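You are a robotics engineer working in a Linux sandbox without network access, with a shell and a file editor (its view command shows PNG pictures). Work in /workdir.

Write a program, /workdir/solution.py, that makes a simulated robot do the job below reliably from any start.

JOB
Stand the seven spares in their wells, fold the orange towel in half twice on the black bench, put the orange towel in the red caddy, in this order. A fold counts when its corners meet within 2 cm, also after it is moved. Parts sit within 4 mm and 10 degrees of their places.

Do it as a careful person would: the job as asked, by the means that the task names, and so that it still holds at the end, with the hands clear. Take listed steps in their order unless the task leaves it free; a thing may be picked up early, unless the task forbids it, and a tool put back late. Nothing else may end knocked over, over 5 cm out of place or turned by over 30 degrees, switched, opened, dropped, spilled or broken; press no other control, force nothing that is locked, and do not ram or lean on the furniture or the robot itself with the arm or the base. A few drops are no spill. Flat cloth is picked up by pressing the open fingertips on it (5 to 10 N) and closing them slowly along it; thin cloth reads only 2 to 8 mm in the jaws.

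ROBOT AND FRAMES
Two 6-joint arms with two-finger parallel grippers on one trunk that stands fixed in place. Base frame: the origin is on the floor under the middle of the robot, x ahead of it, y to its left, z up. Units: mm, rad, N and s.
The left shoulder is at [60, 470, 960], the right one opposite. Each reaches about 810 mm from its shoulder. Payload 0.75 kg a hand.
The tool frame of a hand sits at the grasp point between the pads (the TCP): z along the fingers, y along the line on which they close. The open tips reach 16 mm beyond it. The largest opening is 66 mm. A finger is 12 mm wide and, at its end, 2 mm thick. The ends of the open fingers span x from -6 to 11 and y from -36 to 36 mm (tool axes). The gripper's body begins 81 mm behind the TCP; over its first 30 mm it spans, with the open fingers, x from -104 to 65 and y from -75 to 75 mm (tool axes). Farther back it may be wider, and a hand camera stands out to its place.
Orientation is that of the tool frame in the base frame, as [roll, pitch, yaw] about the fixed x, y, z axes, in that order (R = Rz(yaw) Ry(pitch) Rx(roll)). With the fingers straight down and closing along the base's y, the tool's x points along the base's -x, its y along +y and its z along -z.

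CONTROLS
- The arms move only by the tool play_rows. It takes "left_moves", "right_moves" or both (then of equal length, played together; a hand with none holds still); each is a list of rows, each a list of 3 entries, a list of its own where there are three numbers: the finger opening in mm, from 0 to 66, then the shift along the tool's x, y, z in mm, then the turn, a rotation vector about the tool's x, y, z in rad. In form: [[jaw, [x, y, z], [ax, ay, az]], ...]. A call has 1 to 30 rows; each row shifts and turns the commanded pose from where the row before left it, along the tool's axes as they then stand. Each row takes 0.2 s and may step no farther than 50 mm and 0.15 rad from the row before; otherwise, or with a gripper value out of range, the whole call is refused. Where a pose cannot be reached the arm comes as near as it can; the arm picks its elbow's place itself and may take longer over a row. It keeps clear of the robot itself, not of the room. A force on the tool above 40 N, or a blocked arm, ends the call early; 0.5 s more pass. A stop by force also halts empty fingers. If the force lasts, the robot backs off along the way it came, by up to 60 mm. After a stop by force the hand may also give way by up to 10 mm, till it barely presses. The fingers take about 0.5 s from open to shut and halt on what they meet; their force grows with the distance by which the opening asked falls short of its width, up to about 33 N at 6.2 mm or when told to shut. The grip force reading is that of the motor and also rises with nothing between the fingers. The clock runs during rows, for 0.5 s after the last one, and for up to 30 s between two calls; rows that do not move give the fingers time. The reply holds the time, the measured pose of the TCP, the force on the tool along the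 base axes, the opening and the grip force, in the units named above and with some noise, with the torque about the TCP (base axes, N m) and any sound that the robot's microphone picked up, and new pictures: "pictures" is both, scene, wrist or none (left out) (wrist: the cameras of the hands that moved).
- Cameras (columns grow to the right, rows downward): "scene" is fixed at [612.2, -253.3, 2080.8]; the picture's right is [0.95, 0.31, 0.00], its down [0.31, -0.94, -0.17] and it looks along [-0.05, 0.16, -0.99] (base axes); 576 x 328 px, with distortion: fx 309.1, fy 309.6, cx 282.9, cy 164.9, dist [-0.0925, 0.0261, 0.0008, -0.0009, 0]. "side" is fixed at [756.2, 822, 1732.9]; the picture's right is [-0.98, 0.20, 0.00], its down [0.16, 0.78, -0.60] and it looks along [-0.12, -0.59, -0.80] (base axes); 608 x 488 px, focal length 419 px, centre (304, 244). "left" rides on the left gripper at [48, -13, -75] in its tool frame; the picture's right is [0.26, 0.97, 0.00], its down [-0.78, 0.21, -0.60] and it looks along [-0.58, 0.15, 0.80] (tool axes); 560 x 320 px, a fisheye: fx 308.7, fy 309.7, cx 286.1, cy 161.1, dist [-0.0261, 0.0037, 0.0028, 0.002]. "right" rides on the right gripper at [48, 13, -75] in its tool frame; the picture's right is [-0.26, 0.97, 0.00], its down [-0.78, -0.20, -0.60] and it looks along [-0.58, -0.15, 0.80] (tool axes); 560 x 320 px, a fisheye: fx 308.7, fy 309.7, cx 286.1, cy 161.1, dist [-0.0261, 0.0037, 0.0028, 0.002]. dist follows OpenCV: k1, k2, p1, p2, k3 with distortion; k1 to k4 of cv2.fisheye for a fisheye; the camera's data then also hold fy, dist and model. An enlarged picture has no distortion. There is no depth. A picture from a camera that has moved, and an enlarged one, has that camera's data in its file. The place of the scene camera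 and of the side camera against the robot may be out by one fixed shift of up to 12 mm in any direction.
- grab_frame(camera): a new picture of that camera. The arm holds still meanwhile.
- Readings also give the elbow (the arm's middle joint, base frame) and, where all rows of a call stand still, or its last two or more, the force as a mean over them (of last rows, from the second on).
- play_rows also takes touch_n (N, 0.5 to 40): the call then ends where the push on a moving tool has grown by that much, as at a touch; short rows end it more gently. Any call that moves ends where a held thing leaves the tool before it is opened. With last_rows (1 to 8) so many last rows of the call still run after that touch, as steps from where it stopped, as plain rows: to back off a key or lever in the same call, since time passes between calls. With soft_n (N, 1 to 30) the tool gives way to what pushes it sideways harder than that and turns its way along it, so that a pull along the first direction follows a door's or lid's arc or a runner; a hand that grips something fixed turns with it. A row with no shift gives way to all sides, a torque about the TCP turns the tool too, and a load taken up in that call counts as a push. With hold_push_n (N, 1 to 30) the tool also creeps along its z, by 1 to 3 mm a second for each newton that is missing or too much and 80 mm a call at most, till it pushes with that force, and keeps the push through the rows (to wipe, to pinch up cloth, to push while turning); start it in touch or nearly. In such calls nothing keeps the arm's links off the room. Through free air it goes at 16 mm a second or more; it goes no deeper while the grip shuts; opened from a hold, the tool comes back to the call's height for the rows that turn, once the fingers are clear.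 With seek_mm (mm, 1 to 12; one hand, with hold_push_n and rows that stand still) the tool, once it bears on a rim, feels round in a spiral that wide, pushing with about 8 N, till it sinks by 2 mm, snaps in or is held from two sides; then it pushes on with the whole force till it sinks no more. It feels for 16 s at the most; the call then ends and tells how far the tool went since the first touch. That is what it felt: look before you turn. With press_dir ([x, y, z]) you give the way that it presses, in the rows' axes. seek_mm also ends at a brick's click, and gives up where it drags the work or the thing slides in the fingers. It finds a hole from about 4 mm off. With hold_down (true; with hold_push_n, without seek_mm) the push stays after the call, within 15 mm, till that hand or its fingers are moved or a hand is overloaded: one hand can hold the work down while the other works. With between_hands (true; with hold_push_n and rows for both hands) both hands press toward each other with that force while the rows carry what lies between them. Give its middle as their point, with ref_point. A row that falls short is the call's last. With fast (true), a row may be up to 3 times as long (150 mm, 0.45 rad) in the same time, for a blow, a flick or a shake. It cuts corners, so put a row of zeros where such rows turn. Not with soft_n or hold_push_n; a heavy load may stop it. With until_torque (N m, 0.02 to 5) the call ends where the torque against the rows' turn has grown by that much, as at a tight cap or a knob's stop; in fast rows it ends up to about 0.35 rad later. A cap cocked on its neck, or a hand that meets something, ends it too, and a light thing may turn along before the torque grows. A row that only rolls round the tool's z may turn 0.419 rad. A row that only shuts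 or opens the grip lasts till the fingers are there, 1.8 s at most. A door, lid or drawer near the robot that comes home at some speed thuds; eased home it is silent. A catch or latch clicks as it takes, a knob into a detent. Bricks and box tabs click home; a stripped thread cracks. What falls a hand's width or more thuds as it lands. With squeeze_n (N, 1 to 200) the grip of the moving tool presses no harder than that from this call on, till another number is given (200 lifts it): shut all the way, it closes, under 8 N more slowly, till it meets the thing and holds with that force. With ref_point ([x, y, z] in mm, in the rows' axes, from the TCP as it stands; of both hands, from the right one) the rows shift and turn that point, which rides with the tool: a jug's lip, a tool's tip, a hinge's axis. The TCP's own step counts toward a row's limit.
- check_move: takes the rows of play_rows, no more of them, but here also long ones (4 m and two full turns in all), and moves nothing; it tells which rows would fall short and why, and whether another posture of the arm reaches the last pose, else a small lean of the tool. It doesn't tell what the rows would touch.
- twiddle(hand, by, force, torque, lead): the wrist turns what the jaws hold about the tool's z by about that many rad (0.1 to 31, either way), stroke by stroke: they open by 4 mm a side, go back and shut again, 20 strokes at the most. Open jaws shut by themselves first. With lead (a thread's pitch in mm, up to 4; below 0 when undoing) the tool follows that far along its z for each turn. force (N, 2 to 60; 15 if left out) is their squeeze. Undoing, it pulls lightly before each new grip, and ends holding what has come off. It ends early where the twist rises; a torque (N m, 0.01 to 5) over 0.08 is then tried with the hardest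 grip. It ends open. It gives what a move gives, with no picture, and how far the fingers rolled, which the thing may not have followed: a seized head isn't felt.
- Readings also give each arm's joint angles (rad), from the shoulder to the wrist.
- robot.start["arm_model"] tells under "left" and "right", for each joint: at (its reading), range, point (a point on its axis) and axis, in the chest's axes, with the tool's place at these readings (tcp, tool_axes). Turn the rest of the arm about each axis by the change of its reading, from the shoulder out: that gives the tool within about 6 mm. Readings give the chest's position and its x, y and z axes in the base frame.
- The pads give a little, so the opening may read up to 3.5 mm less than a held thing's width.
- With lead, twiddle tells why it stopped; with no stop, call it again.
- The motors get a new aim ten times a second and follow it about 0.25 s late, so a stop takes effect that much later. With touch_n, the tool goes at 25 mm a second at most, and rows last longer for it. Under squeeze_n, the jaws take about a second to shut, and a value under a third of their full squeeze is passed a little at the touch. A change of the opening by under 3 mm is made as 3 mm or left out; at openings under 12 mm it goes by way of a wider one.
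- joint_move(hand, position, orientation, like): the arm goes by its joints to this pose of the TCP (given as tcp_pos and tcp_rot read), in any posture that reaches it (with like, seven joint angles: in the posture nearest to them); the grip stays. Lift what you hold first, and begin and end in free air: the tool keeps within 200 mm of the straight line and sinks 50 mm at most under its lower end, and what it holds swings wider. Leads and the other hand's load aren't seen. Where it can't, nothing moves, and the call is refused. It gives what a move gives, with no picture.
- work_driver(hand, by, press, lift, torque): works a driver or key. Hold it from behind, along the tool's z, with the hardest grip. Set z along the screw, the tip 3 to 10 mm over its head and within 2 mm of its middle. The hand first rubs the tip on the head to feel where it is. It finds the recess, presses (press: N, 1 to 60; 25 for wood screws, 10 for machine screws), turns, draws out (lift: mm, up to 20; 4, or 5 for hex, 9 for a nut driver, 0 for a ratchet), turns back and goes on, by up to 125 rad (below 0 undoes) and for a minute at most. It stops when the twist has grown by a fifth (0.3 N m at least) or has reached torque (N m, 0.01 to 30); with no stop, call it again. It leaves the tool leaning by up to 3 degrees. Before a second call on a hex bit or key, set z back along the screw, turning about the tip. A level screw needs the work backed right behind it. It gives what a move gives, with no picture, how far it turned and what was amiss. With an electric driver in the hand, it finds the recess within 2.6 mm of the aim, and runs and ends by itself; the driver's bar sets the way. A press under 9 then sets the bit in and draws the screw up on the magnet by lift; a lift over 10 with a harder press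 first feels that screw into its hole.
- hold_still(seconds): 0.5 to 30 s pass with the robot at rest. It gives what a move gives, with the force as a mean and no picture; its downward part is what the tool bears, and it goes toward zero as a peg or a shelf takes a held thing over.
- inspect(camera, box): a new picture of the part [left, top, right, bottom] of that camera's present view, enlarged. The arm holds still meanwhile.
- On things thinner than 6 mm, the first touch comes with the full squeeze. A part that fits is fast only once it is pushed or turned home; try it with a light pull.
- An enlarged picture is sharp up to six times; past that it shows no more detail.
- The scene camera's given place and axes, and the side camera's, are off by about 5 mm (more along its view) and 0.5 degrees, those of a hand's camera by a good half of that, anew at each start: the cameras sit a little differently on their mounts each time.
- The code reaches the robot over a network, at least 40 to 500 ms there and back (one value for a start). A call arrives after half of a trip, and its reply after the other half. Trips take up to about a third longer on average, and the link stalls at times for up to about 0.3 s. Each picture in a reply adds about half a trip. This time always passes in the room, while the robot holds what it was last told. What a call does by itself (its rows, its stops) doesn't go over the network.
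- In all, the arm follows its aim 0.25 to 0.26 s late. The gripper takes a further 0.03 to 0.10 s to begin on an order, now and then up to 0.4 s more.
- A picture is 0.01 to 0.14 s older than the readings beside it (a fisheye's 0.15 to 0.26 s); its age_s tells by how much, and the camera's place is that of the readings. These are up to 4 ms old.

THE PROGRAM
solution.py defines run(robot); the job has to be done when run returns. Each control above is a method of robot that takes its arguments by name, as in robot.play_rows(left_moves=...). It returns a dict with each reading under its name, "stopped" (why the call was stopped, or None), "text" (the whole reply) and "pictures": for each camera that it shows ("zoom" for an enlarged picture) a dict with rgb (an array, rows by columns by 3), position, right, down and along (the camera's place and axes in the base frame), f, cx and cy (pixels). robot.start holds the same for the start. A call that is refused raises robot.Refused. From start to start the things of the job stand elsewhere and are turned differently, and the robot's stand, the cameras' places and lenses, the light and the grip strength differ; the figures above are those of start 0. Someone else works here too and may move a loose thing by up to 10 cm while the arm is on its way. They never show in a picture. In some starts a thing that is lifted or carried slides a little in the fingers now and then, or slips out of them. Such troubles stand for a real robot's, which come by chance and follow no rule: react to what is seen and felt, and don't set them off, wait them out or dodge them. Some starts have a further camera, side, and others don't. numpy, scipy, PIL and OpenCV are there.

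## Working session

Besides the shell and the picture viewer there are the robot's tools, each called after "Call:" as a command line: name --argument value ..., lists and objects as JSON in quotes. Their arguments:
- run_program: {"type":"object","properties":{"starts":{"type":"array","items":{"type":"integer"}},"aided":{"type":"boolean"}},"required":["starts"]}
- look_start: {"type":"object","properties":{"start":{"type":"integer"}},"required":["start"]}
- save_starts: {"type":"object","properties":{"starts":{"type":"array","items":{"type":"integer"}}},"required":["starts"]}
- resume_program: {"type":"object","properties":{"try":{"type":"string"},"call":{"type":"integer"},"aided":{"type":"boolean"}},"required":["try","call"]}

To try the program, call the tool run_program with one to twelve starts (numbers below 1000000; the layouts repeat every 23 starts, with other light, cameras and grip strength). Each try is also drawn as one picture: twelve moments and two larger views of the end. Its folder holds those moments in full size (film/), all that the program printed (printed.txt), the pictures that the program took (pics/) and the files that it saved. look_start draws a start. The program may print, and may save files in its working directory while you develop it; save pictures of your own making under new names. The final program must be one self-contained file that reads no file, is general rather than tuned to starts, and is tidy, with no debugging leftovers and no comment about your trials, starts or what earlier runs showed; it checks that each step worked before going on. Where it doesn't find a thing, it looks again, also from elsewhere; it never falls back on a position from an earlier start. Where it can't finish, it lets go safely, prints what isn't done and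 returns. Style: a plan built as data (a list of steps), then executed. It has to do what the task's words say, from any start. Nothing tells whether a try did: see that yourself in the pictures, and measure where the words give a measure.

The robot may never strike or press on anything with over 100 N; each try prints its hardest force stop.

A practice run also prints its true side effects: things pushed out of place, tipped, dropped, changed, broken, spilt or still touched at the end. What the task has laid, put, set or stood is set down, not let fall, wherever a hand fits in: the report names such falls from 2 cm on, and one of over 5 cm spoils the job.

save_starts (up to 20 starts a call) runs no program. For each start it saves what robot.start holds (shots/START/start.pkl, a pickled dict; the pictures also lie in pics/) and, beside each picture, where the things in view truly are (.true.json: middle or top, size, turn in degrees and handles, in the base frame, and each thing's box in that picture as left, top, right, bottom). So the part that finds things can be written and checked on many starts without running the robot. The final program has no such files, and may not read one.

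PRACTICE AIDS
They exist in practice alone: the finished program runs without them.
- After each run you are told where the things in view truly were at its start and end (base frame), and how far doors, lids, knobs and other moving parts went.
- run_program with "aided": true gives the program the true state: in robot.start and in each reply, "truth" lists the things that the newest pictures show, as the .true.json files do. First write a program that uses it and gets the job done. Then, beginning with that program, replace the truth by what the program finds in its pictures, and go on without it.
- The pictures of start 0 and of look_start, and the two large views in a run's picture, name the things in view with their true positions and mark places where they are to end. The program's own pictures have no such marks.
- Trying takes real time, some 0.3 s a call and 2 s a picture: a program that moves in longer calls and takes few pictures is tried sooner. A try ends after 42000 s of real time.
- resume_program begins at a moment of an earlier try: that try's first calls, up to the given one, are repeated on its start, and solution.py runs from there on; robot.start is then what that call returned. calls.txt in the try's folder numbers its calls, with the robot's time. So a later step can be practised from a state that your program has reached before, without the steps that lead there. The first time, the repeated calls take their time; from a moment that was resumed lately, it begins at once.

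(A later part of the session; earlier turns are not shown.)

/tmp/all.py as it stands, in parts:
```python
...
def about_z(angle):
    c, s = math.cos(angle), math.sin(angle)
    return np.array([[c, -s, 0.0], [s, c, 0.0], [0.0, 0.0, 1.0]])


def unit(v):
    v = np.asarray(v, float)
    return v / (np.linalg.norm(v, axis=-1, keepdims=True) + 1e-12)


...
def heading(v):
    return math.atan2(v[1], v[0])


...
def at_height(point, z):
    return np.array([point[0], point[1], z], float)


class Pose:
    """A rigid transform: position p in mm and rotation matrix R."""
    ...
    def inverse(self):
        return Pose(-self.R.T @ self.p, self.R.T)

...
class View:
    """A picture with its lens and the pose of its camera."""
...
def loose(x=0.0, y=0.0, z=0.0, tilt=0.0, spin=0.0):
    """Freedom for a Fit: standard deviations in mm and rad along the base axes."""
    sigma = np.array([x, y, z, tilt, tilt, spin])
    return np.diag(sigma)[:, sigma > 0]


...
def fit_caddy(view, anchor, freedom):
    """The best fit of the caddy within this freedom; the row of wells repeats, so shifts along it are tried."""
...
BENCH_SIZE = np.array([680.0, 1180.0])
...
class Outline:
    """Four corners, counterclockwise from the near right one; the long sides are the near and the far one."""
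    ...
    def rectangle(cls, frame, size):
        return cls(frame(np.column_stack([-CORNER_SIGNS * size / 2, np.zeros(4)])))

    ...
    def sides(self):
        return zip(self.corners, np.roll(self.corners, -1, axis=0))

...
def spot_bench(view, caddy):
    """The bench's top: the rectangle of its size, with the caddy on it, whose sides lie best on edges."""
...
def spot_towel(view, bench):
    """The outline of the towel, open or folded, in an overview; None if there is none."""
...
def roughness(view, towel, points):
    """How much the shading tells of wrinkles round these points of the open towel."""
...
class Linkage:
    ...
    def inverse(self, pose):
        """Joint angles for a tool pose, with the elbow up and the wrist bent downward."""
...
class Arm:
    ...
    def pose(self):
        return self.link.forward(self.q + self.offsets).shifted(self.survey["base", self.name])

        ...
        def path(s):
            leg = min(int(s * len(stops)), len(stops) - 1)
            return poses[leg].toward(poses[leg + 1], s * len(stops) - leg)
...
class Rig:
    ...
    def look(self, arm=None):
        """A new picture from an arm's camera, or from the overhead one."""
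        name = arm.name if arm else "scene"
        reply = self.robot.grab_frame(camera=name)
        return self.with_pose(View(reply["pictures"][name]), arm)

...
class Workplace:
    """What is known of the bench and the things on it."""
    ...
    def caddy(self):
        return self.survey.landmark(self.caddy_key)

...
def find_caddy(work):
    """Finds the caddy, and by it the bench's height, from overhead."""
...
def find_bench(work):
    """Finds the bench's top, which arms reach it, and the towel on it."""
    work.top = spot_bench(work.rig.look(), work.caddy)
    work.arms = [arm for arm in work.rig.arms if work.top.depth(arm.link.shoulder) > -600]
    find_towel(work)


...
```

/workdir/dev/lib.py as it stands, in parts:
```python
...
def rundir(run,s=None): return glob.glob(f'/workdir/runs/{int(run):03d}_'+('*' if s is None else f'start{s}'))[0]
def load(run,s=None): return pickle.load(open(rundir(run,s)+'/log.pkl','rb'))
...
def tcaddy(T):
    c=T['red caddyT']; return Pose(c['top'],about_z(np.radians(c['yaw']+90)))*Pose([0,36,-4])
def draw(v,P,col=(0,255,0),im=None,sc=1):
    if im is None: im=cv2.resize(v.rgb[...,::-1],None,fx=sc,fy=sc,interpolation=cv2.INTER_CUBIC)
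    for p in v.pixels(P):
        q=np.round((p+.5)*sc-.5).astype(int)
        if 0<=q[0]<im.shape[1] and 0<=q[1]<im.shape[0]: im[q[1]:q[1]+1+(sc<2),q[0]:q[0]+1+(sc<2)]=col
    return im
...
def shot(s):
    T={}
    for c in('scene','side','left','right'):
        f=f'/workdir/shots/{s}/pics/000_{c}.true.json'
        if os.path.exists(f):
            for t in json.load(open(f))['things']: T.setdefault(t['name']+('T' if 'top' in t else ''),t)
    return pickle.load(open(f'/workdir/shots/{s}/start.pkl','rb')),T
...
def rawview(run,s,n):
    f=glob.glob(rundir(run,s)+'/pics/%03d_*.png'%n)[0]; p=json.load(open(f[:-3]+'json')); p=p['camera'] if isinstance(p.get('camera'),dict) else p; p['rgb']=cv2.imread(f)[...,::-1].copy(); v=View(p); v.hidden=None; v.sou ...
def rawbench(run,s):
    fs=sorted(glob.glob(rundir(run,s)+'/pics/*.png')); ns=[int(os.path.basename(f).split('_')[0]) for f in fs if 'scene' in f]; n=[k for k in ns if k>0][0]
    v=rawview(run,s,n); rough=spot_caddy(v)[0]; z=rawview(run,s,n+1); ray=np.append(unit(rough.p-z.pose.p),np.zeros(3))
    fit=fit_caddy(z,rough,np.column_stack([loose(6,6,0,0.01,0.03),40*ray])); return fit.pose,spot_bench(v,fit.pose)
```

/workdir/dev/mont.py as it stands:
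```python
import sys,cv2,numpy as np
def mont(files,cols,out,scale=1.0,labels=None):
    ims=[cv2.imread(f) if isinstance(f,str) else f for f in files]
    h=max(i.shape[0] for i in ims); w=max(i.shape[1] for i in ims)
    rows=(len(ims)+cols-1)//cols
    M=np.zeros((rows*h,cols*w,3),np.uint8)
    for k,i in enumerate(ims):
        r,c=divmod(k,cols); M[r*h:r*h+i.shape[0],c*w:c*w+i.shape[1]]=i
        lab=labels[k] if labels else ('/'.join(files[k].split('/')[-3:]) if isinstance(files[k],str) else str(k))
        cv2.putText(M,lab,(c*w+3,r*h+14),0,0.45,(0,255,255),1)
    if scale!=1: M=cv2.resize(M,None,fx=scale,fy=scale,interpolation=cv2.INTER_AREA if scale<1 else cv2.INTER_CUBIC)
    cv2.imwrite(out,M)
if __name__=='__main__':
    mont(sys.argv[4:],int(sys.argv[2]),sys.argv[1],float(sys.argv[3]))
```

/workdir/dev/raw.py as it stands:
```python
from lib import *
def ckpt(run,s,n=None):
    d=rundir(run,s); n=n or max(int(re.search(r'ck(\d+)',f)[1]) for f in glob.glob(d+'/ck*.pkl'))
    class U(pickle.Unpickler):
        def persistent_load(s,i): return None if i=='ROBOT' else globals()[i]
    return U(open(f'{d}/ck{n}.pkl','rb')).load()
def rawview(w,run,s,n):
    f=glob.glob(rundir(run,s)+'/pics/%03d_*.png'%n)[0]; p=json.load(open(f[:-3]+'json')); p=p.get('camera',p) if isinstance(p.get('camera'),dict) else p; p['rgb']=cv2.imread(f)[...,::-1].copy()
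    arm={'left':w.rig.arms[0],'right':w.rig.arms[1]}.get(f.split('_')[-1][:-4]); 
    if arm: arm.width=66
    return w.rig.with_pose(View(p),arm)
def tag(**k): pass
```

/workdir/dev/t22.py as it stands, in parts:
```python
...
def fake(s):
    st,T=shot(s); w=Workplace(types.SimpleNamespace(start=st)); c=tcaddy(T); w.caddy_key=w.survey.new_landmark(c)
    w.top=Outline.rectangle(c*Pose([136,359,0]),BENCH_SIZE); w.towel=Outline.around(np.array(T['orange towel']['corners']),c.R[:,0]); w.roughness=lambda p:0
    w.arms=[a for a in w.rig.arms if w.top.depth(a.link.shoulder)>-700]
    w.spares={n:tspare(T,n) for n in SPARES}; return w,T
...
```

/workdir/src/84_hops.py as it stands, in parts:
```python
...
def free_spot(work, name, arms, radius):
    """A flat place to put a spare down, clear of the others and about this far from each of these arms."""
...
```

View /workdir/view/a.png

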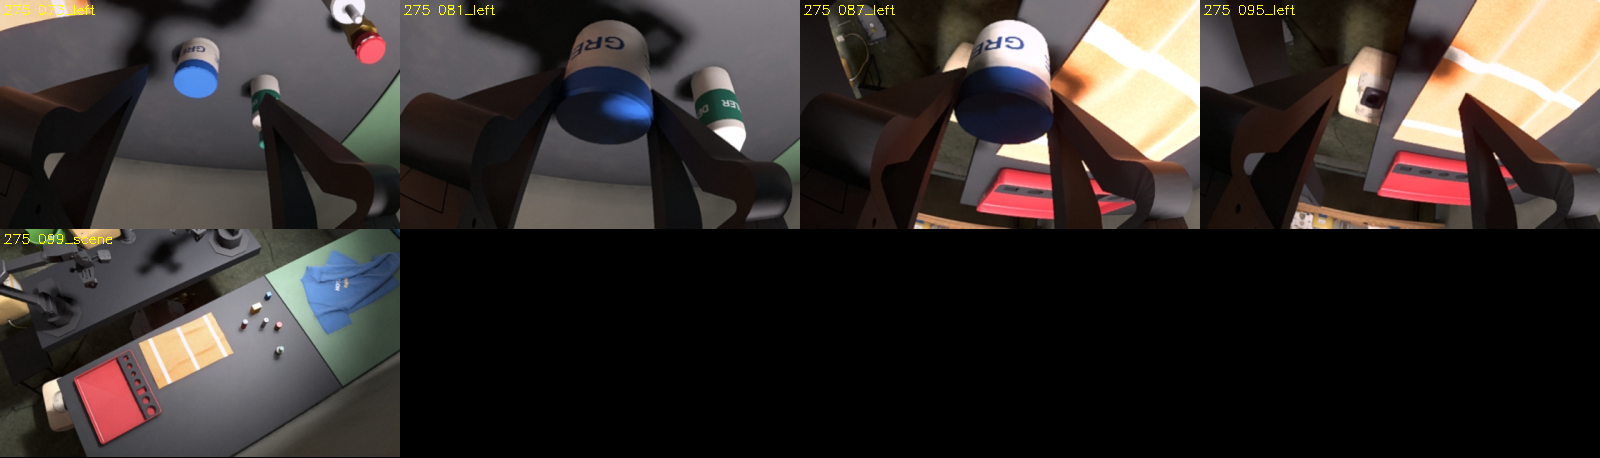

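```bash
cd /workdir; cat src/86_handling.py
```

```text
# ---------------------------------------------------------------- handling the spares

OVER_ALL = 135.0  # height of the grasp point at which the fingertips pass over any spare


def nearest_twin(shape, pose, like):
    """Of the poses in which the spare looks the same, the one turned most like another."""
    if shape.round:
        local = pose.R.T @ like.R
        return pose * Pose(R=about_z(math.atan2(local[1, 0] - local[0, 1], local[0, 0] + local[1, 1])))
    return max(twins(shape, pose), key=lambda twin: np.trace(twin.R.T @ like.R))


def travel(work, arm, tool):
    """Takes the hand over everything in its way to a pose, so high that a held spare could slide without touching."""
    rig, boxes, start = work.rig, hand_boxes(arm.width), arm.goal
    rig.park(*[other for other in rig.arms if other is not arm])
    points, lowest, sweeps = obstacles(work, work.held and work.hop.name), work.bench + OVER_ALL, [(boxes, 0, 20)]
    if work.held:
        shape, lowest = SPARES[work.hop.name], min(start.p[2], tool.p[2])
        load, slide = work.held(shape.spots[0]), shape.top(start * work.held) - start.p[2] + 16
        sweeps.append((np.array([[load.min(axis=0), load.max(axis=0)]]), slide, 6))
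    for height in lowest + np.arange(0, 200, 8):
        ends = [arm.raised(end, max(height - end.p[2], 0)) for end in (start, tool)]
        poses = [arm.from_polar(polar) for polar in np.linspace(arm.polar(ends[0]), arm.polar(ends[1]), 30)]
        if all(clearance(work, arm, pose.shifted(-UP * drop), body, points) > room
               for body, drop, room in sweeps for pose in poses):
            break
    speed, sinks = 110.0 if work.held else 200.0, ends[1].p[2] > tool.p[2] + 3
    if ends[0].p[2] > start.p[2] + 3:
        rig.line(arm, ends[0], speed, rest=0)
    rig.swing(arm, ends[1] if sinks else tool, speed, rest=0 if sinks else 2)
    if sinks:
        rig.line(arm, tool, 0.7 * speed, rest=2)


def rise(work, arm):
    """Lifts a hand clear of everything on the bench."""
    if arm.pose.p[2] < work.bench + OVER_ALL - 10:
        work.rig.line(arm, arm.raised(arm.pose, work.bench + OVER_ALL - arm.pose.p[2]), 100.0)


def viewpoint(work, arm, tool, target):
    """A pose above all spares, turned about like the tool, from which the hand's camera sees the target well."""
    boxes, points = hand_boxes(OPEN), obstacles(work)
    facing = heading(np.cross(tool.R[:, 1], UP))
    pitch = np.clip(math.asin(tool.R[:, 2] @ level(facing)), -0.4, 0.4)
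    for facing, pitch in ((facing, pitch), (facing, pitch - 0.25), (heading(arm.outward(target)), 0.0),
                          (heading(arm.outward(target)), 0.55)):
        R = hand_axes(facing, level(facing) * pitch)
        camera, sight = R @ (arm.mount.p * [1, 0, 1]), R @ [-0.4, 0, 1]
        pose = Pose(target - camera + sight * (work.bench + OVER_ALL + camera[2] - target[2]) / sight[2], R)
        if arm.ease(pose) > 0 and clearance(work, arm, pose, boxes, points) > 10:
            break
    return pose


def sight_spare(work, arm, name, reach):
    """Looks with the hand's camera for a spare round the place where it is expected; returns its fit or None."""
    return recognise(work, work.rig.look(arm), name, places_near(work, SPARES[name].middle(work.spares[name]), reach))


def check_hold(work, view):
    """Finds how the spare sits in the fingers, in which it may have slid, and marks what it hides of the picture."""
    tool, shape, whole = work.hop.arm.pose, SPARES[work.hop.name], copy.copy(view)
    whole.hidden = None

    def slid(slide, tilt, pivot=Pose(), hold=work.held):
        anchor = (tool * pivot * Pose(R=turn([0, tilt, 0])) * pivot.inverse() * hold).shifted(-UP * slide)
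        freedom = carried(anchor.p - tool.p) @ in_axes(tool.R) @ np.diag([2.0, 1.5, 1.5, 0.015, 0.035, 0.03])
        return fit_spare(whole, shape, anchor, freedom)

    def odds(fit):
        turned = min(length(fit.pose.minus(tool * hold)[3:]) for hold in (work.held, work.as_taken))
        return fit.likeness + 0.02 if fit is fits[0] else fit.likeness / (1.1 + 0.6 * min(turned, 0.7))

    fits = [slid(slide, tilt) for slide in (0, 3, 6, 12, 19, 26, 33, -6, -12) for tilt in (0, -0.12, 0.12)]
    fits += [slid(slide, 0, hold=work.as_taken) for slide in (-3, 0, 3, 6, 9)]
    if not likeliest(fits, 0.38 if shape.round else 0.55):
        fits += [slid(slide, tilt) for slide in (0, 7) for tilt in np.arange(-1.5, 1.6, 0.15)]
        fits += [slid(slide, tilt, Pose(work.held.p)) for slide in (0, 7) for tilt in np.arange(-0.6, 0.65, 0.1)]
    best = max(fits, key=odds)
    note("hold", fits.index(best), best.likeness, best.share, (tool.inverse() * best.pose).minus(work.held) * [1, 1, 1, 57, 57, 57])
    tag(what="held", name=work.hop.name, fit=(best.pose.p, best.pose.R))
    if best.likeness > LIKELY:
        work.held = tool.inverse() * best.pose
    hide_behind(view, shape, best.pose)


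def sight_grasp(work):
    """Looks at the spare that is to be taken and returns the hand's pose for that."""
    _, arm, name, grasp, start, _ = work.hop
    if not sight_spare(work, arm, name, 24):
        give_up_place(work, name, f"the {name} isn't where it was seen")
    tool = work.spares[name] * grasp
    if length(tool.minus(start * grasp) * [1, 1, 1, 50, 50, 50]) > 20 or arm.ease(tool) < LEAST_EASE - 0.02:
        work.misses.append((name, SPARES[name].middle(start)))
        raise Mishap(f"the {name} lies otherwise than it seemed")
    return tool


def just_over(work, tool):
    """The pose over a grasp at which the fingertips clear the spare."""
    name = work.hop.name
    return work.hop.arm.raised(tool, SPARES[name].top(work.spares[name]) + 28 - tool.p[2])


def pick_up(work, hop):
    """Looks at the spare from close by, takes it and lifts it a little."""
    rig, arm, name, shape = work.rig, hop.arm, hop.name, SPARES[hop.name]
    work.hop, work.spares[name], arm.jaw = hop, hop.start, jaw_for(shape, hop.grasp)
    travel(work, arm, viewpoint(work, arm, hop.start * hop.grasp, shape.middle(hop.start)))
    tool = sight_grasp(work)
    travel(work, arm, just_over(work, tool))
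    if tool.R[2, 0] > -0.25:
        tool = sight_grasp(work)
    rig.follow({arm: arm.swing_to(just_over(work, tool), tool)}, 60.0)
    rig.settle({arm: tool}, 2.0, 2)
    note("at", arm.pose.minus(tool) * [1, 1, 1, 57, 57, 57])
    work.verified.add(name)
    rig.grip([arm], 0.0, squeeze_n=25 if shape.round else 14)
    note("shut", arm.width, rig.reply[arm.name + "_grasp_force"], arm.pose.minus(tool) * [1, 1, 1, 57, 57, 57])
    if not 2 < arm.width < width_in(shape, hop.grasp) + 4:
        give_up_place(work, name, f"the fingers missed the {name}")
    grasp = squared(shape, work.spares[name].inverse() * arm.pose)
    work.held, arm.least_width = grasp.inverse(), min(0.5 * arm.width, 12)
    work.held.p[1] -= work.held(UP * grasp.p[2])[1]
    work.as_taken = work.held
    rig.line(arm, arm.raised(tool, 32), 80.0, rest=2)
    check_hold(work, rig.look(arm))


def let_go(work):
    """Opens the fingers round a spare that rests, and lifts them clear of it."""
    rig, arm, name, shape = work.rig, work.hop.arm, work.hop.name, SPARES[work.hop.name]
    work.spares[name], work.held, tool = arm.pose * work.held, None, arm.pose
    rig.grip([arm], jaw_for(shape, work.hop.grasp), 2)
    rig.line(arm, just_over(work, tool), 70.0, rest=0)
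    travel(work, arm, viewpoint(work, arm, tool, shape.middle(work.spares[name])))


def misplacement(work, place):
    """How far the held spare is from this pose."""
    return (work.hop.arm.pose * work.held).minus(place)


def check_load(work, place):
    """Looks whether the spare can be put on a place as it is now held, and returns the picture."""
    arm, name, view = work.hop.arm, work.hop.name, work.rig.look(work.hop.arm)
    check_hold(work, view)
    tool = place * work.held.inverse()
    if arm.ease(tool) < LEAST_EASE - 0.02 or clearance(work, arm, tool, hand_boxes(arm.width), obstacles(work, name)) < -4:
        raise Mishap(f"the {name} slid in the fingers")
    return view


def carry_over(work, place, height):
    """Takes the held spare to this height over a place and returns a picture of it there."""
    travel(work, work.hop.arm, work.hop.arm.raised(place * work.held.inverse(), height))
    return check_load(work, place)


def steer(work, place, height, speed):
    """Moves the held spare to a height over a place."""
    arm = work.hop.arm
    foot = (arm.goal * work.held).nudged(-misplacement(work, place)).shifted(UP * height)
    work.rig.line(arm, foot * work.held.inverse(), speed, rest=2)
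    note("steer", height, misplacement(work, place) * [1, 1, 1, 57, 57, 57], arm.force)


def inch(work, aside, drop):
    """Lowers the held spare and swings its foot aside from the wrist, whose joints stick least."""
    arm, goal = work.hop.arm, work.hop.arm.goal
    wrist = Pose(goal(-UP * arm.link.hand))
    lever = goal(work.held.p) - wrist.p
    swing = np.cross(UP, aside) / lever[2]
    pose = wrist * Pose(R=turn(swing)) * wrist.inverse() * goal
    work.rig.line(arm, pose.shifted(-UP * (drop + np.cross(swing, lever)[2])), 30.0, rest=0, touching=True)


def feel_in(work, place):
    """Lowers the held spare in small steps, keeping it over a well; tells whether its foot passed the rim."""
    arm, free = work.hop.arm, work.hop.arm.force[2]
    for step in range(14):
        error = misplacement(work, place)[:3]
        note("inch", error, arm.force)
        if error[2] < WELL_DEPTH - 5:
            return True
        if arm.force[2] > free + 5:
            return False
        aligned = length(error[:2]) < 0.7 + 0.1 * step or abs(error[2] - WELL_DEPTH - 1) > 3.5
        inch(work, -0.8 * at_height(error, 0) * (error[2] > WELL_DEPTH - 2), 2.5 * aligned)
    return False


def set_down(work, place):
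    """Carries the held spare to a free place and lets it go once it bears."""
    rig, arm, name = work.rig, work.hop.arm, work.hop.name
    carry_over(work, place, 30)
    steer(work, place, 6, 50.0)
    rig.press(arm, 2.5, 7)
    note("down", misplacement(work, place) * [1, 1, 1, 57, 57, 57], arm.force)
    let_go(work)
    fit = sight_spare(work, arm, name, 70)
    if not fit or abs(math.acos(min(fit.pose.R[2, 2], 1)) - math.acos(min(place.R[2, 2], 1))) > 0.06:
        work.bad_spots.append(place.p)


def sight_well(work, view, near):
    """The held spare's pose in its well, as this picture shows the rack."""
    fit = Fit(view, caddy_edges, work.caddy, work.survey.freedom(view, work.caddy.p, work.caddy_key, loose(1, 1, 0.5)))
    tag(caddy=(fit.pose.p, fit.pose.R))
    note("well", fit.score, fit.share, fit.strain, fit.pose(well_mouth(work.hop.name)) - work.caddy(well_mouth(work.hop.name)))
    if fit.score < 0.1 + 0.04 * min(fit.strain, 2.5):
        raise Mishap("the caddy isn't where it was seen")
    return nearest_twin(SPARES[work.hop.name], seat_of(fit.pose, work.hop.name), near)


def insert(work):
    """Carries the held spare to its well, feels it in and lets it go once it stands on the well's floor."""
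    rig, arm, name = work.rig, work.hop.arm, work.hop.name
    place = sight_well(work, carry_over(work, work.hop.goal, WELL_DEPTH + 26), work.hop.goal)
    for attempt in range(12):
        steer(work, place, WELL_DEPTH + 8, 40.0)
        place = sight_well(work, check_load(work, place), place)
        upright = length(misplacement(work, place)[3:]) < 0.07 + 0.01 * attempt
        if upright and feel_in(work, place.shifted(0.7 * math.sqrt(max(attempt - 1, 0)) * level(2.4 * attempt))):
            inch(work, np.zeros(3), misplacement(work, place)[2] - 8)
            rig.press(arm, 3, 7)
            if misplacement(work, place)[2] > 3:
                check_hold(work, rig.look(arm))
            note("in", attempt, misplacement(work, place) * [1, 1, 1, 57, 57, 57], arm.force)
            if misplacement(work, place)[2] < 5 + attempt / 4:
                let_go(work)
                confirm_seat(work, rig.look(arm), name)
                return
        rig.line(arm, arm.pose.shifted(UP * (WELL_DEPTH + 18 - misplacement(work, place)[2])), 50.0)
    raise Mishap(f"the {name} didn't go into its well")


def confirm_seat(work, view, name):
    """Notes whether a picture shows the spare upright and all the way down in its well."""
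    seat = seat_of(work.caddy, name)
    for other in work.seated - {name}:
        if length(work.spares[other].p - view.pose.p) < length(seat.p - view.pose.p):
            hide_behind(view, SPARES[other], work.spares[other])
    fit, *proud = [fit_spare(view, SPARES[name].in_well(), seat.shifted(UP * height), loose(1.5, 1.5, 1.5, 0.025, 0.04), 0.25)
                   for height in (0, 14, WELL_DEPTH)]
    good = likeliest([fit, *proud], 1.1 * LIKELY) is fit and fit.strain < 4.5
    tag(what="seat", name=name, fit=(fit.pose.p, fit.pose.R))
    note("seat", name, good, fit.likeness, fit.share, fit.strain, fit.pose.minus(seat) * [1, 1, 1, 57, 57, 57])
    if good:
        work.seated.add(name)
        work.spares[name] = seat
    else:
        work.seated.discard(name)
    return good


def inspect_seat(work, name):
    """Looks from close by whether a spare stands in its well."""
    arm, target = rack_arm(work), SPARES[name].middle(seat_of(work.caddy, name))
    arm.jaw, across_row = OPEN, heading(arm.outward(target) + 2 * work.caddy.R[:, 1]) + work.dither(0.1)
    travel(work, arm, viewpoint(work, arm, Pose(R=hand_axes(across_row)), target))
    return confirm_seat(work, work.rig.look(arm), name)


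def lay_aside(work):
    """Puts the held spare down on a free spot: upright, unless it has turned too far in the fingers."""
    arm, name, shape = work.hop.arm, work.hop.name, SPARES[work.hop.name]
    spot, boxes, points = free_spot(work, name, [arm], 450), hand_boxes(jaw_for(shape, work.hop.grasp)), obstacles(work, name)
    places = [twin for rests in shape.stances.values() for rest in rests for angle in np.radians(range(0, 360, 15))
              for twin in twins(shape, spot * Pose(R=about_z(angle)) * rest)]

    def cost(place):
        tool = place * work.held.inverse()
        return min(awkwardness(work, arm, tool, boxes, points), 100 + 50 * (tool.R[2, 2] - arm.ease(tool))) - 10 * place.R[2, 2]

    set_down(work, min(places, key=cost))


def seat_spare(work, name):
    """Brings a spare to its well, by as many carries as that takes; a neighbour that is in the way goes first."""
    for carries in range(8):
        if name in work.seated:
            return
        take_stock(work)
        seat = seat_of(work.caddy, name)
        if name in work.verified and length(work.spares.get(name, seat).p - seat.p) < 30 and inspect_seat(work, name):
            return
        if name not in work.spares:
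            search_from_hands(work, name)
        apart = {other: length(pose.p - work.spares[name].p) for other, pose in work.spares.items()}
        queue = [other for other in sorted(apart, key=apart.get) if apart[other] < 150 and other not in work.seated]
        hop = next(filter(None, (next_hop(work, other, 6 + 3 * carries) for other in queue)), None)
        if not hop:
            give_up_place(work, name, f"no hand can get at the {name}")
        note("HOP", hop.name, hop.arm.name, hop.cost, hop.start, hop.goal, hop.grasp)
        pick_up(work, hop)
        if length(hop.goal.p - seat_of(work.caddy, hop.name).p) < 1:
            insert(work)
        else:
            set_down(work, hop.goal)
    raise Mishap(f"the {name} isn't in its well yet")


def check_seats(work):
    """Looks at each well, and seats a spare again that doesn't stand in it."""
    check_caddy(work)
    amiss = [name for name in SPARES if not inspect_seat(work, name)]
    for name in amiss:
        seat_spare(work, name)
    if amiss and work.attempt < 4:
        raise Mishap(f"the {' and the '.join(amiss)} had to be seated again")


def check_spares_stayed(work):
    """Looks whether the spares still stand in their wells, and draws the arms back."""
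    amiss = [name for name in SPARES if not inspect_seat(work, name)]
    work.rig.park(*work.arms)
    if amiss:
        raise Mishap(f"the {' and the '.join(amiss)} can't be seen in the well")
```

```bash
cd /workdir/dev; ls ../shots | wc -l; python3 - <<'E'
from lib import *
st,T=shot(1000); print([(k,{a:b for a,b in t.items() if a!='name'}) for k,t in T.items() if 'bench' in k or 'caddy' in k]); print(list(T))
ims=[]
for s in (275,277,267,266):
    c,top=rawbench(88,s); fs=sorted(glob.glob(rundir(88,s)+'/pics/*scene.png')); v=rawview(88,s,int(os.path.basename(fs[2])[:3])); top=spot_bench(v,c)
    ims.append(draw(v,np.vstack([np.linspace(a,b,200) for a,b in top.sides()])))
mont(ims,2,'/workdir/view/a.png')
E
grep -l spot_bench *.py
```

```text
173
[('black benchT', {'top': [651.0, 5.0, 747.0], 'size': [1180.0, 680.0], 'yaw': -88.0}), ('red caddyT', {'top': [527.0, -395.0, 751.0], 'size': [218.0, 330.0], 'yaw': -88.0}), ('red caddy', {'centre': [526.0, -359.0, 762.0], 'size': [300.0, 340.0, 30.0], 'yaw': -88.0, 'tilt': 0, 'foot_top_z': [747.0, 777.0], 'box': [181, 92, 250, 158]})]
['grease pot', 'small descaler bottle', 'yellow thermostat carton', 'drain valve', 'anode rod', 'sealant stick', 'blue lamp carton', 'orange towel', 'black benchT', 'red caddyT', 'red caddy']
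e71.py
final_v1.py
final_v2.py
lib.py
t16.py
t78.py
t80.py
t82.py
```

View /workdir/view/a.png

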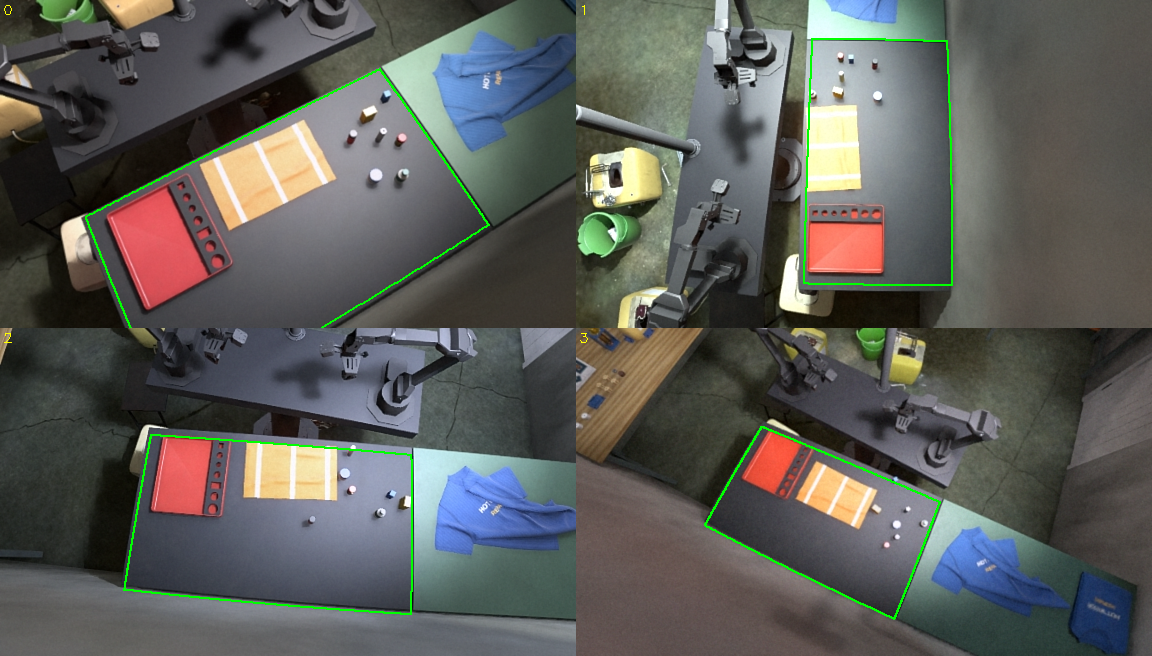

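Call:
save_starts --starts '[275,277,267,274,272,271]'

```text
shots/275: start.pkl, pics/000_scene.true.json, pics/000_right.true.json, pics/000_left.true.json, pics/000_side.true.json
shots/277: start.pkl, pics/000_scene.true.json, pics/000_right.true.json, pics/000_left.true.json, pics/000_side.true.json
shots/267: start.pkl, pics/000_scene.true.json, pics/000_right.true.json, pics/000_left.true.json, pics/000_side.true.json
shots/274: start.pkl, pics/000_scene.true.json, pics/000_right.true.json, pics/000_left.true.json, pics/000_side.true.json
shots/272: start.pkl, pics/000_scene.true.json, pics/000_right.true.json, pics/000_left.true.json, pics/000_side.true.json
shots/271: start.pkl, pics/000_scene.true.json, pics/000_right.true.json, pics/000_left.true.json, pics/000_side.true.json
```

```bash
cd /workdir; cat src/82_stock.py; cat dev/t82.py; cat dev/t22.py
```

```text
# ---------------------------------------------------------------- taking stock

ARM_REACH = 830.0
FALLEN = ["lying", "upside down"]


def seat_of(caddy, name):
    return caddy * Pose(at_height(well_mouth(name), CADDY_FLOOR))


def on_surfaces(work, points):
    """The points dropped onto what lies under them: the bench, the towel, the caddy's floor or its rack."""
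    points, local = np.array(points, float), work.caddy.inverse()(points)[..., :2]
    in_well = np.any([np.linalg.norm(local - well_mouth(name)[:2], axis=-1) < 6 for name in WELLS], axis=0)
    in_caddy = np.where((local[..., 1] > RACK_EDGE) & ~in_well, RACK_TOP, CADDY_FLOOR)
    points[..., 2] = work.bench + np.where(np.all(np.abs(local) < CADDY_HALF, axis=-1), in_caddy,
                                           CLOTH * (work.towel.depth(points) > 0))
    return points


def places_near(work, centre, radius, step=3.5):
    grid = Plan(Pose(centre), (radius, radius), step).points.reshape(-1, 3)
    return on_surfaces(work, grid[np.linalg.norm(grid - centre, axis=1) <= radius])


def places_in_reach(work, step):
    places = places_near(work, work.top.middle, length(BENCH_SIZE) / 2 + 60, step)
    nearest = np.min([arm.radius(places) for arm in work.arms], axis=0)
    return places[(work.top.depth(places) > -35) & (nearest < ARM_REACH)]


def look_over(work, points):
    """An overhead picture of these points and of what stands on them, with the arms out of the way."""
    work.rig.park(*work.rig.arms)
    points = np.atleast_2d(points)
    return work.rig.overview(np.concatenate([points + [x, y, z] for x, y in 30 * CORNER_SIGNS for z in (0, 90)]))


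def without_caddy(work, view):
    """The picture with the caddy's edges hidden, so that they aren't taken for those of a spare."""
    view, caddy = copy.copy(view), work.caddy
    view.hidden = np.array(getattr(view, "hidden", np.zeros(view.rgb.shape[:2], np.uint8)))
    points, tangents = caddy_edges(caddy.inverse()(view.pose.p))
    starts, ends = (np.round(view.pixels(caddy(points + step * tangents))).astype(int) for step in (-3, 3))
    widths = np.ceil(2.5 * view.focal[0] / np.linalg.norm(caddy(points) - view.pose.p, axis=1)).astype(int)
    for start, end, width in zip(*(column[view.holds(starts, -30)].tolist() for column in (starts, ends, widths))):
        cv2.line(view.hidden, start, end, 1, width)
    return view


def search_spare(work, view, name, places):
    """Fits of a spare as it is expected and, unless that is plain, on these places; weighed by how likely they are."""
    shape, view, fits = SPARES[name], without_caddy(work, view), []
    if name in work.spares:
        fits.append(refit_spare(view, shape, work.spares[name], 4.0))
        fits[0].likeness *= 1.1
    for stances, odds in ((["standing"], 1.0), (FALLEN, 0.8 if name in work.verified else 0.6)):
        if not likeliest(vacant(work, name, fits), 0.55 * odds):
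            for fit in spot_spare(view, shape, places, stances, 4 + len(places) // 10000):
                misses = sum(other == name and length(shape.middle(fit.pose) - place) < 20 for other, place in work.misses)
                strayed = name not in work.verified and on_surfaces(work, fit.pose.p)[2] > work.bench
                fit.likeness *= odds * 0.7 ** (misses + strayed + (work.top.depth(shape.middle(fit.pose)) < 0))
                fits.append(fit)
    return fits


def vacant(work, name, fits):
    """Those fits of a spare that don't lie where another one is."""
    taken = [SPARES[other].middle(pose) for other, pose in work.spares.items() if other != name]
    return [fit for fit in fits if all(length((SPARES[name].middle(fit.pose) - place)[:2]) > 15 for place in taken)]


def recognise(work, view, name, places, least=LIKELY):
    """Notes where a picture shows a spare, and returns its fit or None."""
    best = likeliest(vacant(work, name, search_spare(work, view, name, places)), least)
    if best:
        work.spares[name] = nearest_twin(SPARES[name], best.pose, work.spares.get(name, best.pose))
    return best


def give_up_place(work, name, why):
    """Stops believing that a spare is where it was seen."""
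    work.misses.append((name, SPARES[name].middle(work.spares.pop(name))))
    raise Mishap(why)


def likeliest(fits, least):
    return max((fit for fit in fits if fit.likeness >= least), key=lambda fit: fit.likeness, default=None)


def best_together(fits):
    """Of each spare's fits, the one that makes all spares most likely together, with no two in one place."""
    names, spots, table = list(fits), [], {}
    for row, name in enumerate(names):
        for fit in sorted(fits[name], key=lambda fit: -fit.likeness):
            spots.append(SPARES[name].middle(fit.pose)[:2])
            table.setdefault((row, next(i for i, spot in enumerate(spots) if length(spot - spots[-1]) < 24)), fit)
    gains = np.zeros((len(names), len(spots)))
    for cell, fit in table.items():
        gains[cell] = math.sqrt(fit.likeness)
    return {names[cell[0]]: table[cell] for cell in zip(*linear_sum_assignment(-gains)) if cell in table}


def forget_unverified(work):
    work.spares = {name: pose for name, pose in work.spares.items() if name in work.verified}


def find_missing(work):
    """Searches all of the bench from overhead for the spares whose places aren't known for sure."""
    forget_unverified(work)
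    view, places, fits = look_over(work, places_in_reach(work, 40.0)), places_in_reach(work, 4.0), {}
    for name in SPARES:
        if name not in work.spares:
            least = LIKELY * min(0.8 + 0.3 * sum(other == name for other, _ in work.misses), 1.8)
            fits[name] = [fit for fit in vacant(work, name, search_spare(work, view, name, places)) if fit.likeness >= least]
    for name, fit in best_together(fits).items():
        note("found", name, (fit.likeness, fit.pose))
        work.spares[name] = fit.pose


def take_stock(work):
    """Looks from overhead where the caddy and the towel are, and the spares that aren't in their wells yet."""
    check_caddy(work)
    find_towel(work)
    work.spares.update({name: seat_of(work.caddy, name) for name in work.seated})
    expected = {name: SPARES[name].middle(pose) for name, pose in work.spares.items() if name not in work.seated}
    if expected:
        view = look_over(work, on_surfaces(work, list(expected.values())))
        for name, place in expected.items():
            if not recognise(work, view, name, places_near(work, place, 15)):
                note("stock", name, None)
                del work.spares[name]
    if len(work.spares) < len(SPARES):
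        find_missing(work)


def sweep_views(work):
    """Pictures of the bench from the hands' cameras, one after another, each with the point that it looks at."""
    for arm in work.arms:
        work.rig.park(*[other for other in work.rig.arms if other is not arm])
        middle = heading(work.top.middle - arm.link.shoulder)
        for swing, radius in itertools.product(np.arange(-1.2, 1.3, 0.4), (380, 640)):
            target = at_height(arm.link.shoulder + radius * level(middle + swing), work.bench)
            pose = aimed(arm, target + 340 * UP - 130 * arm.outward(target), target)
            if work.top.depth(target) > -60 and arm.ease(pose) > 0 and in_free_air(work, arm, pose):
                work.rig.swing(arm, pose, rest=2)
                yield work.rig.look(arm), target


def search_from_hands(work, name):
    """Looks for a spare with the hands' cameras, from several places over the bench."""
    forget_unverified(work)
    places, fits = places_in_reach(work, 4.0), []
    for view, target in sweep_views(work):
        fits += vacant(work, name, search_spare(work, view, name, places[np.linalg.norm(places - target, axis=1) < 220]))
        if likeliest(fits, 2.2 * LIKELY):
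            break
    best = likeliest(fits, 1.2 * LIKELY)
    note("sweep", name, best and (best.likeness, best.pose))
    if not best:
        work.misses.clear()
        raise Mishap(f"the {name} was not found")
    work.spares[name] = best.pose
    work.verified.add(name)
    find_missing(work)


from raw import *
w=ckpt(77,201,302); name='anode rod'; sh=SPARES[name]
P=Pose([407,-4,w.bench+4])
V={n:rawview(w,76,201,n) for n in (366,374,567,652,654)}
V['mos']=stitched([rawview(w,76,201,n) for n in range(383,396)])
for n,v in V.items():
    f=fit_spare(v,sh,P,carried(P.p-sh.middle(P))@loose(4,4,2,.08,.06))
    print(n,'%.2f'%f.likeness,f.pose.p-[0,0,w.bench],np.degrees(f.pose.R[:2,2]))
print('bench err',w.caddy.inverse()(w.top.middle)-[136,359,0])
v=rawview(w,76,201,370); t=spot_towel(v,w.top); X=np.arange(310,560,10.); print(dict(zip(X.astype(int).tolist(),roughness(v,t,np.array([[x,-4,w.bench] for x in X])).round(1).astype(float).round(1).tolist())))
for n in (2,3,4,5):
    try: v=rawview(w,76,201,n); print(n,v.size,w.caddy.inverse()(spot_bench(v,w.caddy).middle)-[136,359,0])
    except Exception as e: pass
from lib import *
import time,types
def fake(s):
    st,T=shot(s); w=Workplace(types.SimpleNamespace(start=st)); c=tcaddy(T); w.caddy_key=w.survey.new_landmark(c)
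    w.top=Outline.rectangle(c*Pose([136,359,0]),BENCH_SIZE); w.towel=Outline.around(np.array(T['orange towel']['corners']),c.R[:,0]); w.roughness=lambda p:0
    w.arms=[a for a in w.rig.arms if w.top.depth(a.link.shoulder)>-700]
    w.spares={n:tspare(T,n) for n in SPARES}; return w,T
if __name__=='__main__':
  for s in map(int,sys.argv[1:]) if sys.argv[1:] else range(23):
    w,T=fake(s); out=''; t=time.time()
    for n in SPARES:
        out+=' | '+n[:3]
        for i in range(4):
            h=next_hop(w,n,6+3*i)
            if not h: out+=' NONE'; w.spares[n]=seat_of(w.caddy,n); break
            out+=' %s%d:%.0f'%(h.arm.name[0],round(np.degrees(np.arccos(-h.grasp.R[2,2]))),h.cost); w.spares[n]=h.goal
            if length(h.goal.p-seat_of(w.caddy,n).p)<1: break
    print(s,'%.0fs'%(time.time()-t),out)
```

```bash
cd /workdir/dev; cat > t90.py <<'E'
from lib import *
import types,multiprocessing as mp
def one(s):
    st,T=shot(s); v=View(st['pictures']['scene']); v.source=("scene",)
    t=tcaddy(T); b=T['black benchT']
    ray=np.append(unit(t.p-v.pose.p),np.zeros(3))
    f=fit_caddy(v,t,loose(10,10,0,0.0,0.02)); c=Pose(at_height(f.pose.p,t.p[2]),about_z(heading(f.pose.R[:,0])))
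    top=spot_bench(v,c); true=Outline.rectangle(c*t.inverse()*Pose(b['top'],about_z(np.radians(b['yaw']+90))),BENCH_SIZE)
    return s,f.score,(top.corners-true.corners)[[0,3]]@true.across,(top.middle-true.middle)@true.along,t.inverse()(np.array(b['top']))
if __name__=='__main__':
    S=sorted(int(d) for d in os.listdir('../shots'))
    R=mp.Pool(2).map(one,S); E=np.array([r[2] for r in R]); print(np.percentile(E,[1,5,25,50,75,95,99],axis=0)); print(np.percentile([r[3] for r in R],[1,5,50,95,99])); print(np.ptp([r[4] for r in R],axis=0))
    for r in R:
        if abs(r[2]).max()>20 or abs(r[3])>25: print(*r[:4])
E
time python3 t90.py; python3 - <<'E'
from t22 import *
w,T=fake(275); print([a.link.shoulder for a in w.arms], w.top.corners, w.towel.corners)
v=rawview(88,275,46); t=spot_towel(v,w.top); w.roughness=lambda p: roughness(v,t,p)
print(free_spot(w,'grease pot',w.arms,560).p); X=np.arange(300,600,15.); print(w.roughness(np.array([[x,0,w.bench] for x in X])))
E
```

```text
[[-12.58 -22.22]
 [ -8.13 -14.5 ]
 [ -0.87  -6.24]
 [  5.83   1.32]
 [ 19.1   13.45]
 [ 31.06  23.81]
 [ 35.02  27.  ]]
[-10.31  -5.29   0.89  22.45  27.74]
[5.95 2.77 1.  ]
4 0.4021021498076336 [21.13 10.83] -3.3489265518053513
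6 0.39011485001268065 [28.24 17.95] 11.091641540386902
15 0.6048902554961685 [22.16 22.16] -3.345100142855384
18 0.4241486112818316 [26.32 26.32] -0.29051567309636644
19 0.4191347157291945 [  7.98 -22.91] 8.31123322964386
22 0.5894498557663758 [-10.93 -10.93] 30.311977758165757
25 0.4468374157417201 [21.86 21.86] 26.529104565288577
32 0.4957486041567763 [26.13 15.83] 1.8839457729083453
37 0.5241365694378598 [28.79 18.49] 7.320975817411539
39 0.43951385156672806 [27.05 16.75] 27.018877962865165
101 0.44394598934718665 [30.91 20.61] 26.926626527004473
105 0.47300606315424193 [12.22 22.51] 24.024042647214635
106 0.5346824072769124 [23.66 13.36] 22.27677198588248
109 0.5476830484448462 [33.2  12.61] -1.862443399163347
112 0.28852441316488864 [  5.83 -25.06] 3.4486866396244213
115 0.41359678886099127 [ 8.8 29.4] 3.294301226965357
119 0.45342828139960134 [28.03  7.43] 8.048771520213934
267 0.4836183614097783 [21.82 21.82] 25.894995541757485
272 0.5000937408891833 [28.99 18.69] 6.284769190164829
1002 0.5823052515638079 [24. 24.] 25.347682592264743
1006 0.4141736655071561 [26.1  15.81] 2.6943634361638233
1009 0.31747803564131877 [33.78 13.18] 2.8629789453135444
1011 0.39617517779537553 [21.09 10.79] 1.6508830635155445
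1016 0.5840932470888509 [27.13 16.83] -3.3227462807508124
1018 0.44756195130356646 [21.32 21.32] -0.29051567309631504
1022 0.4638449474203423 [24.86 24.86] -5.043786226363712
1023 0.3513628780212525 [34.09 23.79] 7.040819736617981
1025 0.4885328702576699 [26.01 15.72] 1.7302205751062618
1033 0.3794879704522825 [28.5 18.2] 10.855530932540647
1041 0.3485109679468101 [23.33 13.04] 1.0483896322532908
1042 0.3084378702831766 [  8.86 -22.03] 2.553994302712694
1043 0.5753263695937105 [31.92 21.62] -3.6174251813511558
1045 0.548155586356166 [22.86 33.16] -1.453739603001975
1047 0.549864499258158 [34.6  24.31] 1.9399385316072595
1048 0.4837368692434518 [31.01 20.72] 1.7738532525980875
1052 0.5150267672717896 [35.84 25.55] 32.78048648307265
1061 0.35919242596204964 [22.74 12.44] 5.412385217214856
1064 0.41166306678211123 [26.32 26.32] -0.29051567309633486
1068 0.3952837358973954 [38.81 18.22] 7.867531600057325
1075 0.5253871946816303 [28.2   7.61] -1.9497054313498128
1078 0.3687439159494628 [21.53 11.24] 26.37611500881476
1080 0.43519031519358703 [31.09 20.79] 1.7381484184991975
1081 0.4094733030723332 [21.75  1.15] 3.618046714554818
1083 0.4120790559926306 [23.83 13.54] 7.911452163450927
1085 0.38517813459211664 [21.09 10.79] 1.6508830635155083
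1088 0.5009080196817131 [34.78 24.49] 0.5696399502826606
1089 0.4453959045344401 [26.92 16.62] -3.661057858843056
1094 0.4885791444525508 [31.06 20.76] -3.2259563627228136
1125 0.38074746675225857 [21.57 21.57] 4.473373719057463
[array([ 60. , 470. , 960.2]), array([  60. , -470. ,  960.2])] [[ 319.43 -619.53  737.  ]
 [ 999.33 -607.66  737.  ]
 [ 978.74  572.16  737.  ]
 [ 298.84  560.29  737.  ]] [[ 330.   -192.    743.  ]
 [ 583.   -199.    743.  ]
 [ 594.02  199.22  743.  ]
 [ 341.02  206.22  743.  ]]
[428.13   3.36 741.  ]
[0.04 0.05 0.15 0.21 0.27 0.33 0.35 0.32 0.22 0.18 0.17 0.24 0.43 0.61 0.71 0.68 0.49 0.32 0.21 0.14]
real	3m20.632s
user	6m11.501s
sys	0m13.977s
```

```bash
cd /workdir/dev; cat > replay.py <<'E'
from lib import *
import types
def rawpic(run,s,n):
    f=glob.glob(rundir(run,s)+'/pics/%03d_*.png'%n)[0]; p=json.load(open(f[:-3]+'json')); p=p['camera'] if isinstance(p.get('camera'),dict) else p; p['rgb']=cv2.imread(f)[...,::-1].copy(); return p
def setup(run,s):
    """the workplace after find_caddy and find_bench, from a run's raw pictures"""
    st=dict(shot(1000)[0]); st['pictures']=dict(st['pictures'])
    if os.path.exists(f'/workdir/shots/{s}'): st=shot(s)[0]
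    else:
        f=rundir(run,s)+'/pics/000_scene.png'; p=json.load(open(f[:-3]+'json')); p=p['camera'] if isinstance(p.get('camera'),dict) else p; p['rgb']=cv2.imread(f)[...,::-1].copy(); st['pictures']['scene']=p
    ns=iter(sorted(int(os.path.basename(f).split('_')[0]) for f in glob.glob(rundir(run,s)+'/pics/*.png') if not os.path.basename(f).startswith('000')))
    def pic(**k): p=rawpic(run,s,next(ns)); return {'pictures':{'scene':p,'zoom':p}}
    w=Workplace(types.SimpleNamespace(start=st,grab_frame=pic,inspect=pic)); w.rig.park=lambda *a:None
    find_caddy(w); return w
def tag(**k): pass
import lib; lib.tag=tag
if __name__=='__main__':
    w=setup(88,275); find_bench(w); print(w.caddy.p,w.top.corners,w.caddy.inverse()(w.top.middle)); print(free_spot(w,'grease pot',w.arms,560).p)
E
python3 replay.py
```

```text
towel [ 329.34 -189.46  584.29 -199.46  596.31  204.39  358.74  213.89] 404.13495922940535 [255.13 237.75] 0.0
[ 519.81 -381.22  732.47] [[ 124.79 -606.19  732.47]
 [ 804.79 -606.25  732.47]
 [ 804.9   573.75  732.47]
 [ 124.9   573.81  732.47]] [-51.81 365.47   0.  ]
[299.89   2.83 732.47]
```

```bash
cd /workdir/dev; cat > t91.py <<'E'
from replay import *
import multiprocessing as mp
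def one(d):
    run,s=re.search(r'(\d+)_start(\d+)',d).groups()
    try:
        ns=sorted(os.path.basename(f) for f in glob.glob(d+'/pics/*.png') if not os.path.basename(f).startswith('000'))[:3]
        if [n[4:] for n in ns]!=['scene.png','zoom.png','scene.png'] or int(ns[0][:3])>5: return None
        w=setup(run,s); v=w.rig.look(); return int(s),int(run),rawpic(run,s,int(ns[2][:3])),(v.pose.p,v.pose.R),(w.caddy.p,w.caddy.R)
    except Exception as e: print(d,repr(e)[:80])
if __name__=='__main__':
    D={}
    for d in sorted(glob.glob('/workdir/runs/*_start*')):
        if glob.glob(d+'/pics/004_scene.png') or glob.glob(d+'/pics/003_scene.png'): D[d.split('start')[-1]]=d
    print(len(D)); R=[r for r in mp.Pool(2).map(one,list(D.values())) if r]; print(len(R)); pickle.dump(R,open('bench_cases.pkl','wb'))
E
time python3 t91.py
```

```text
137
124
real	2m1.098s
user	3m29.519s
sys	0m15.013s
```

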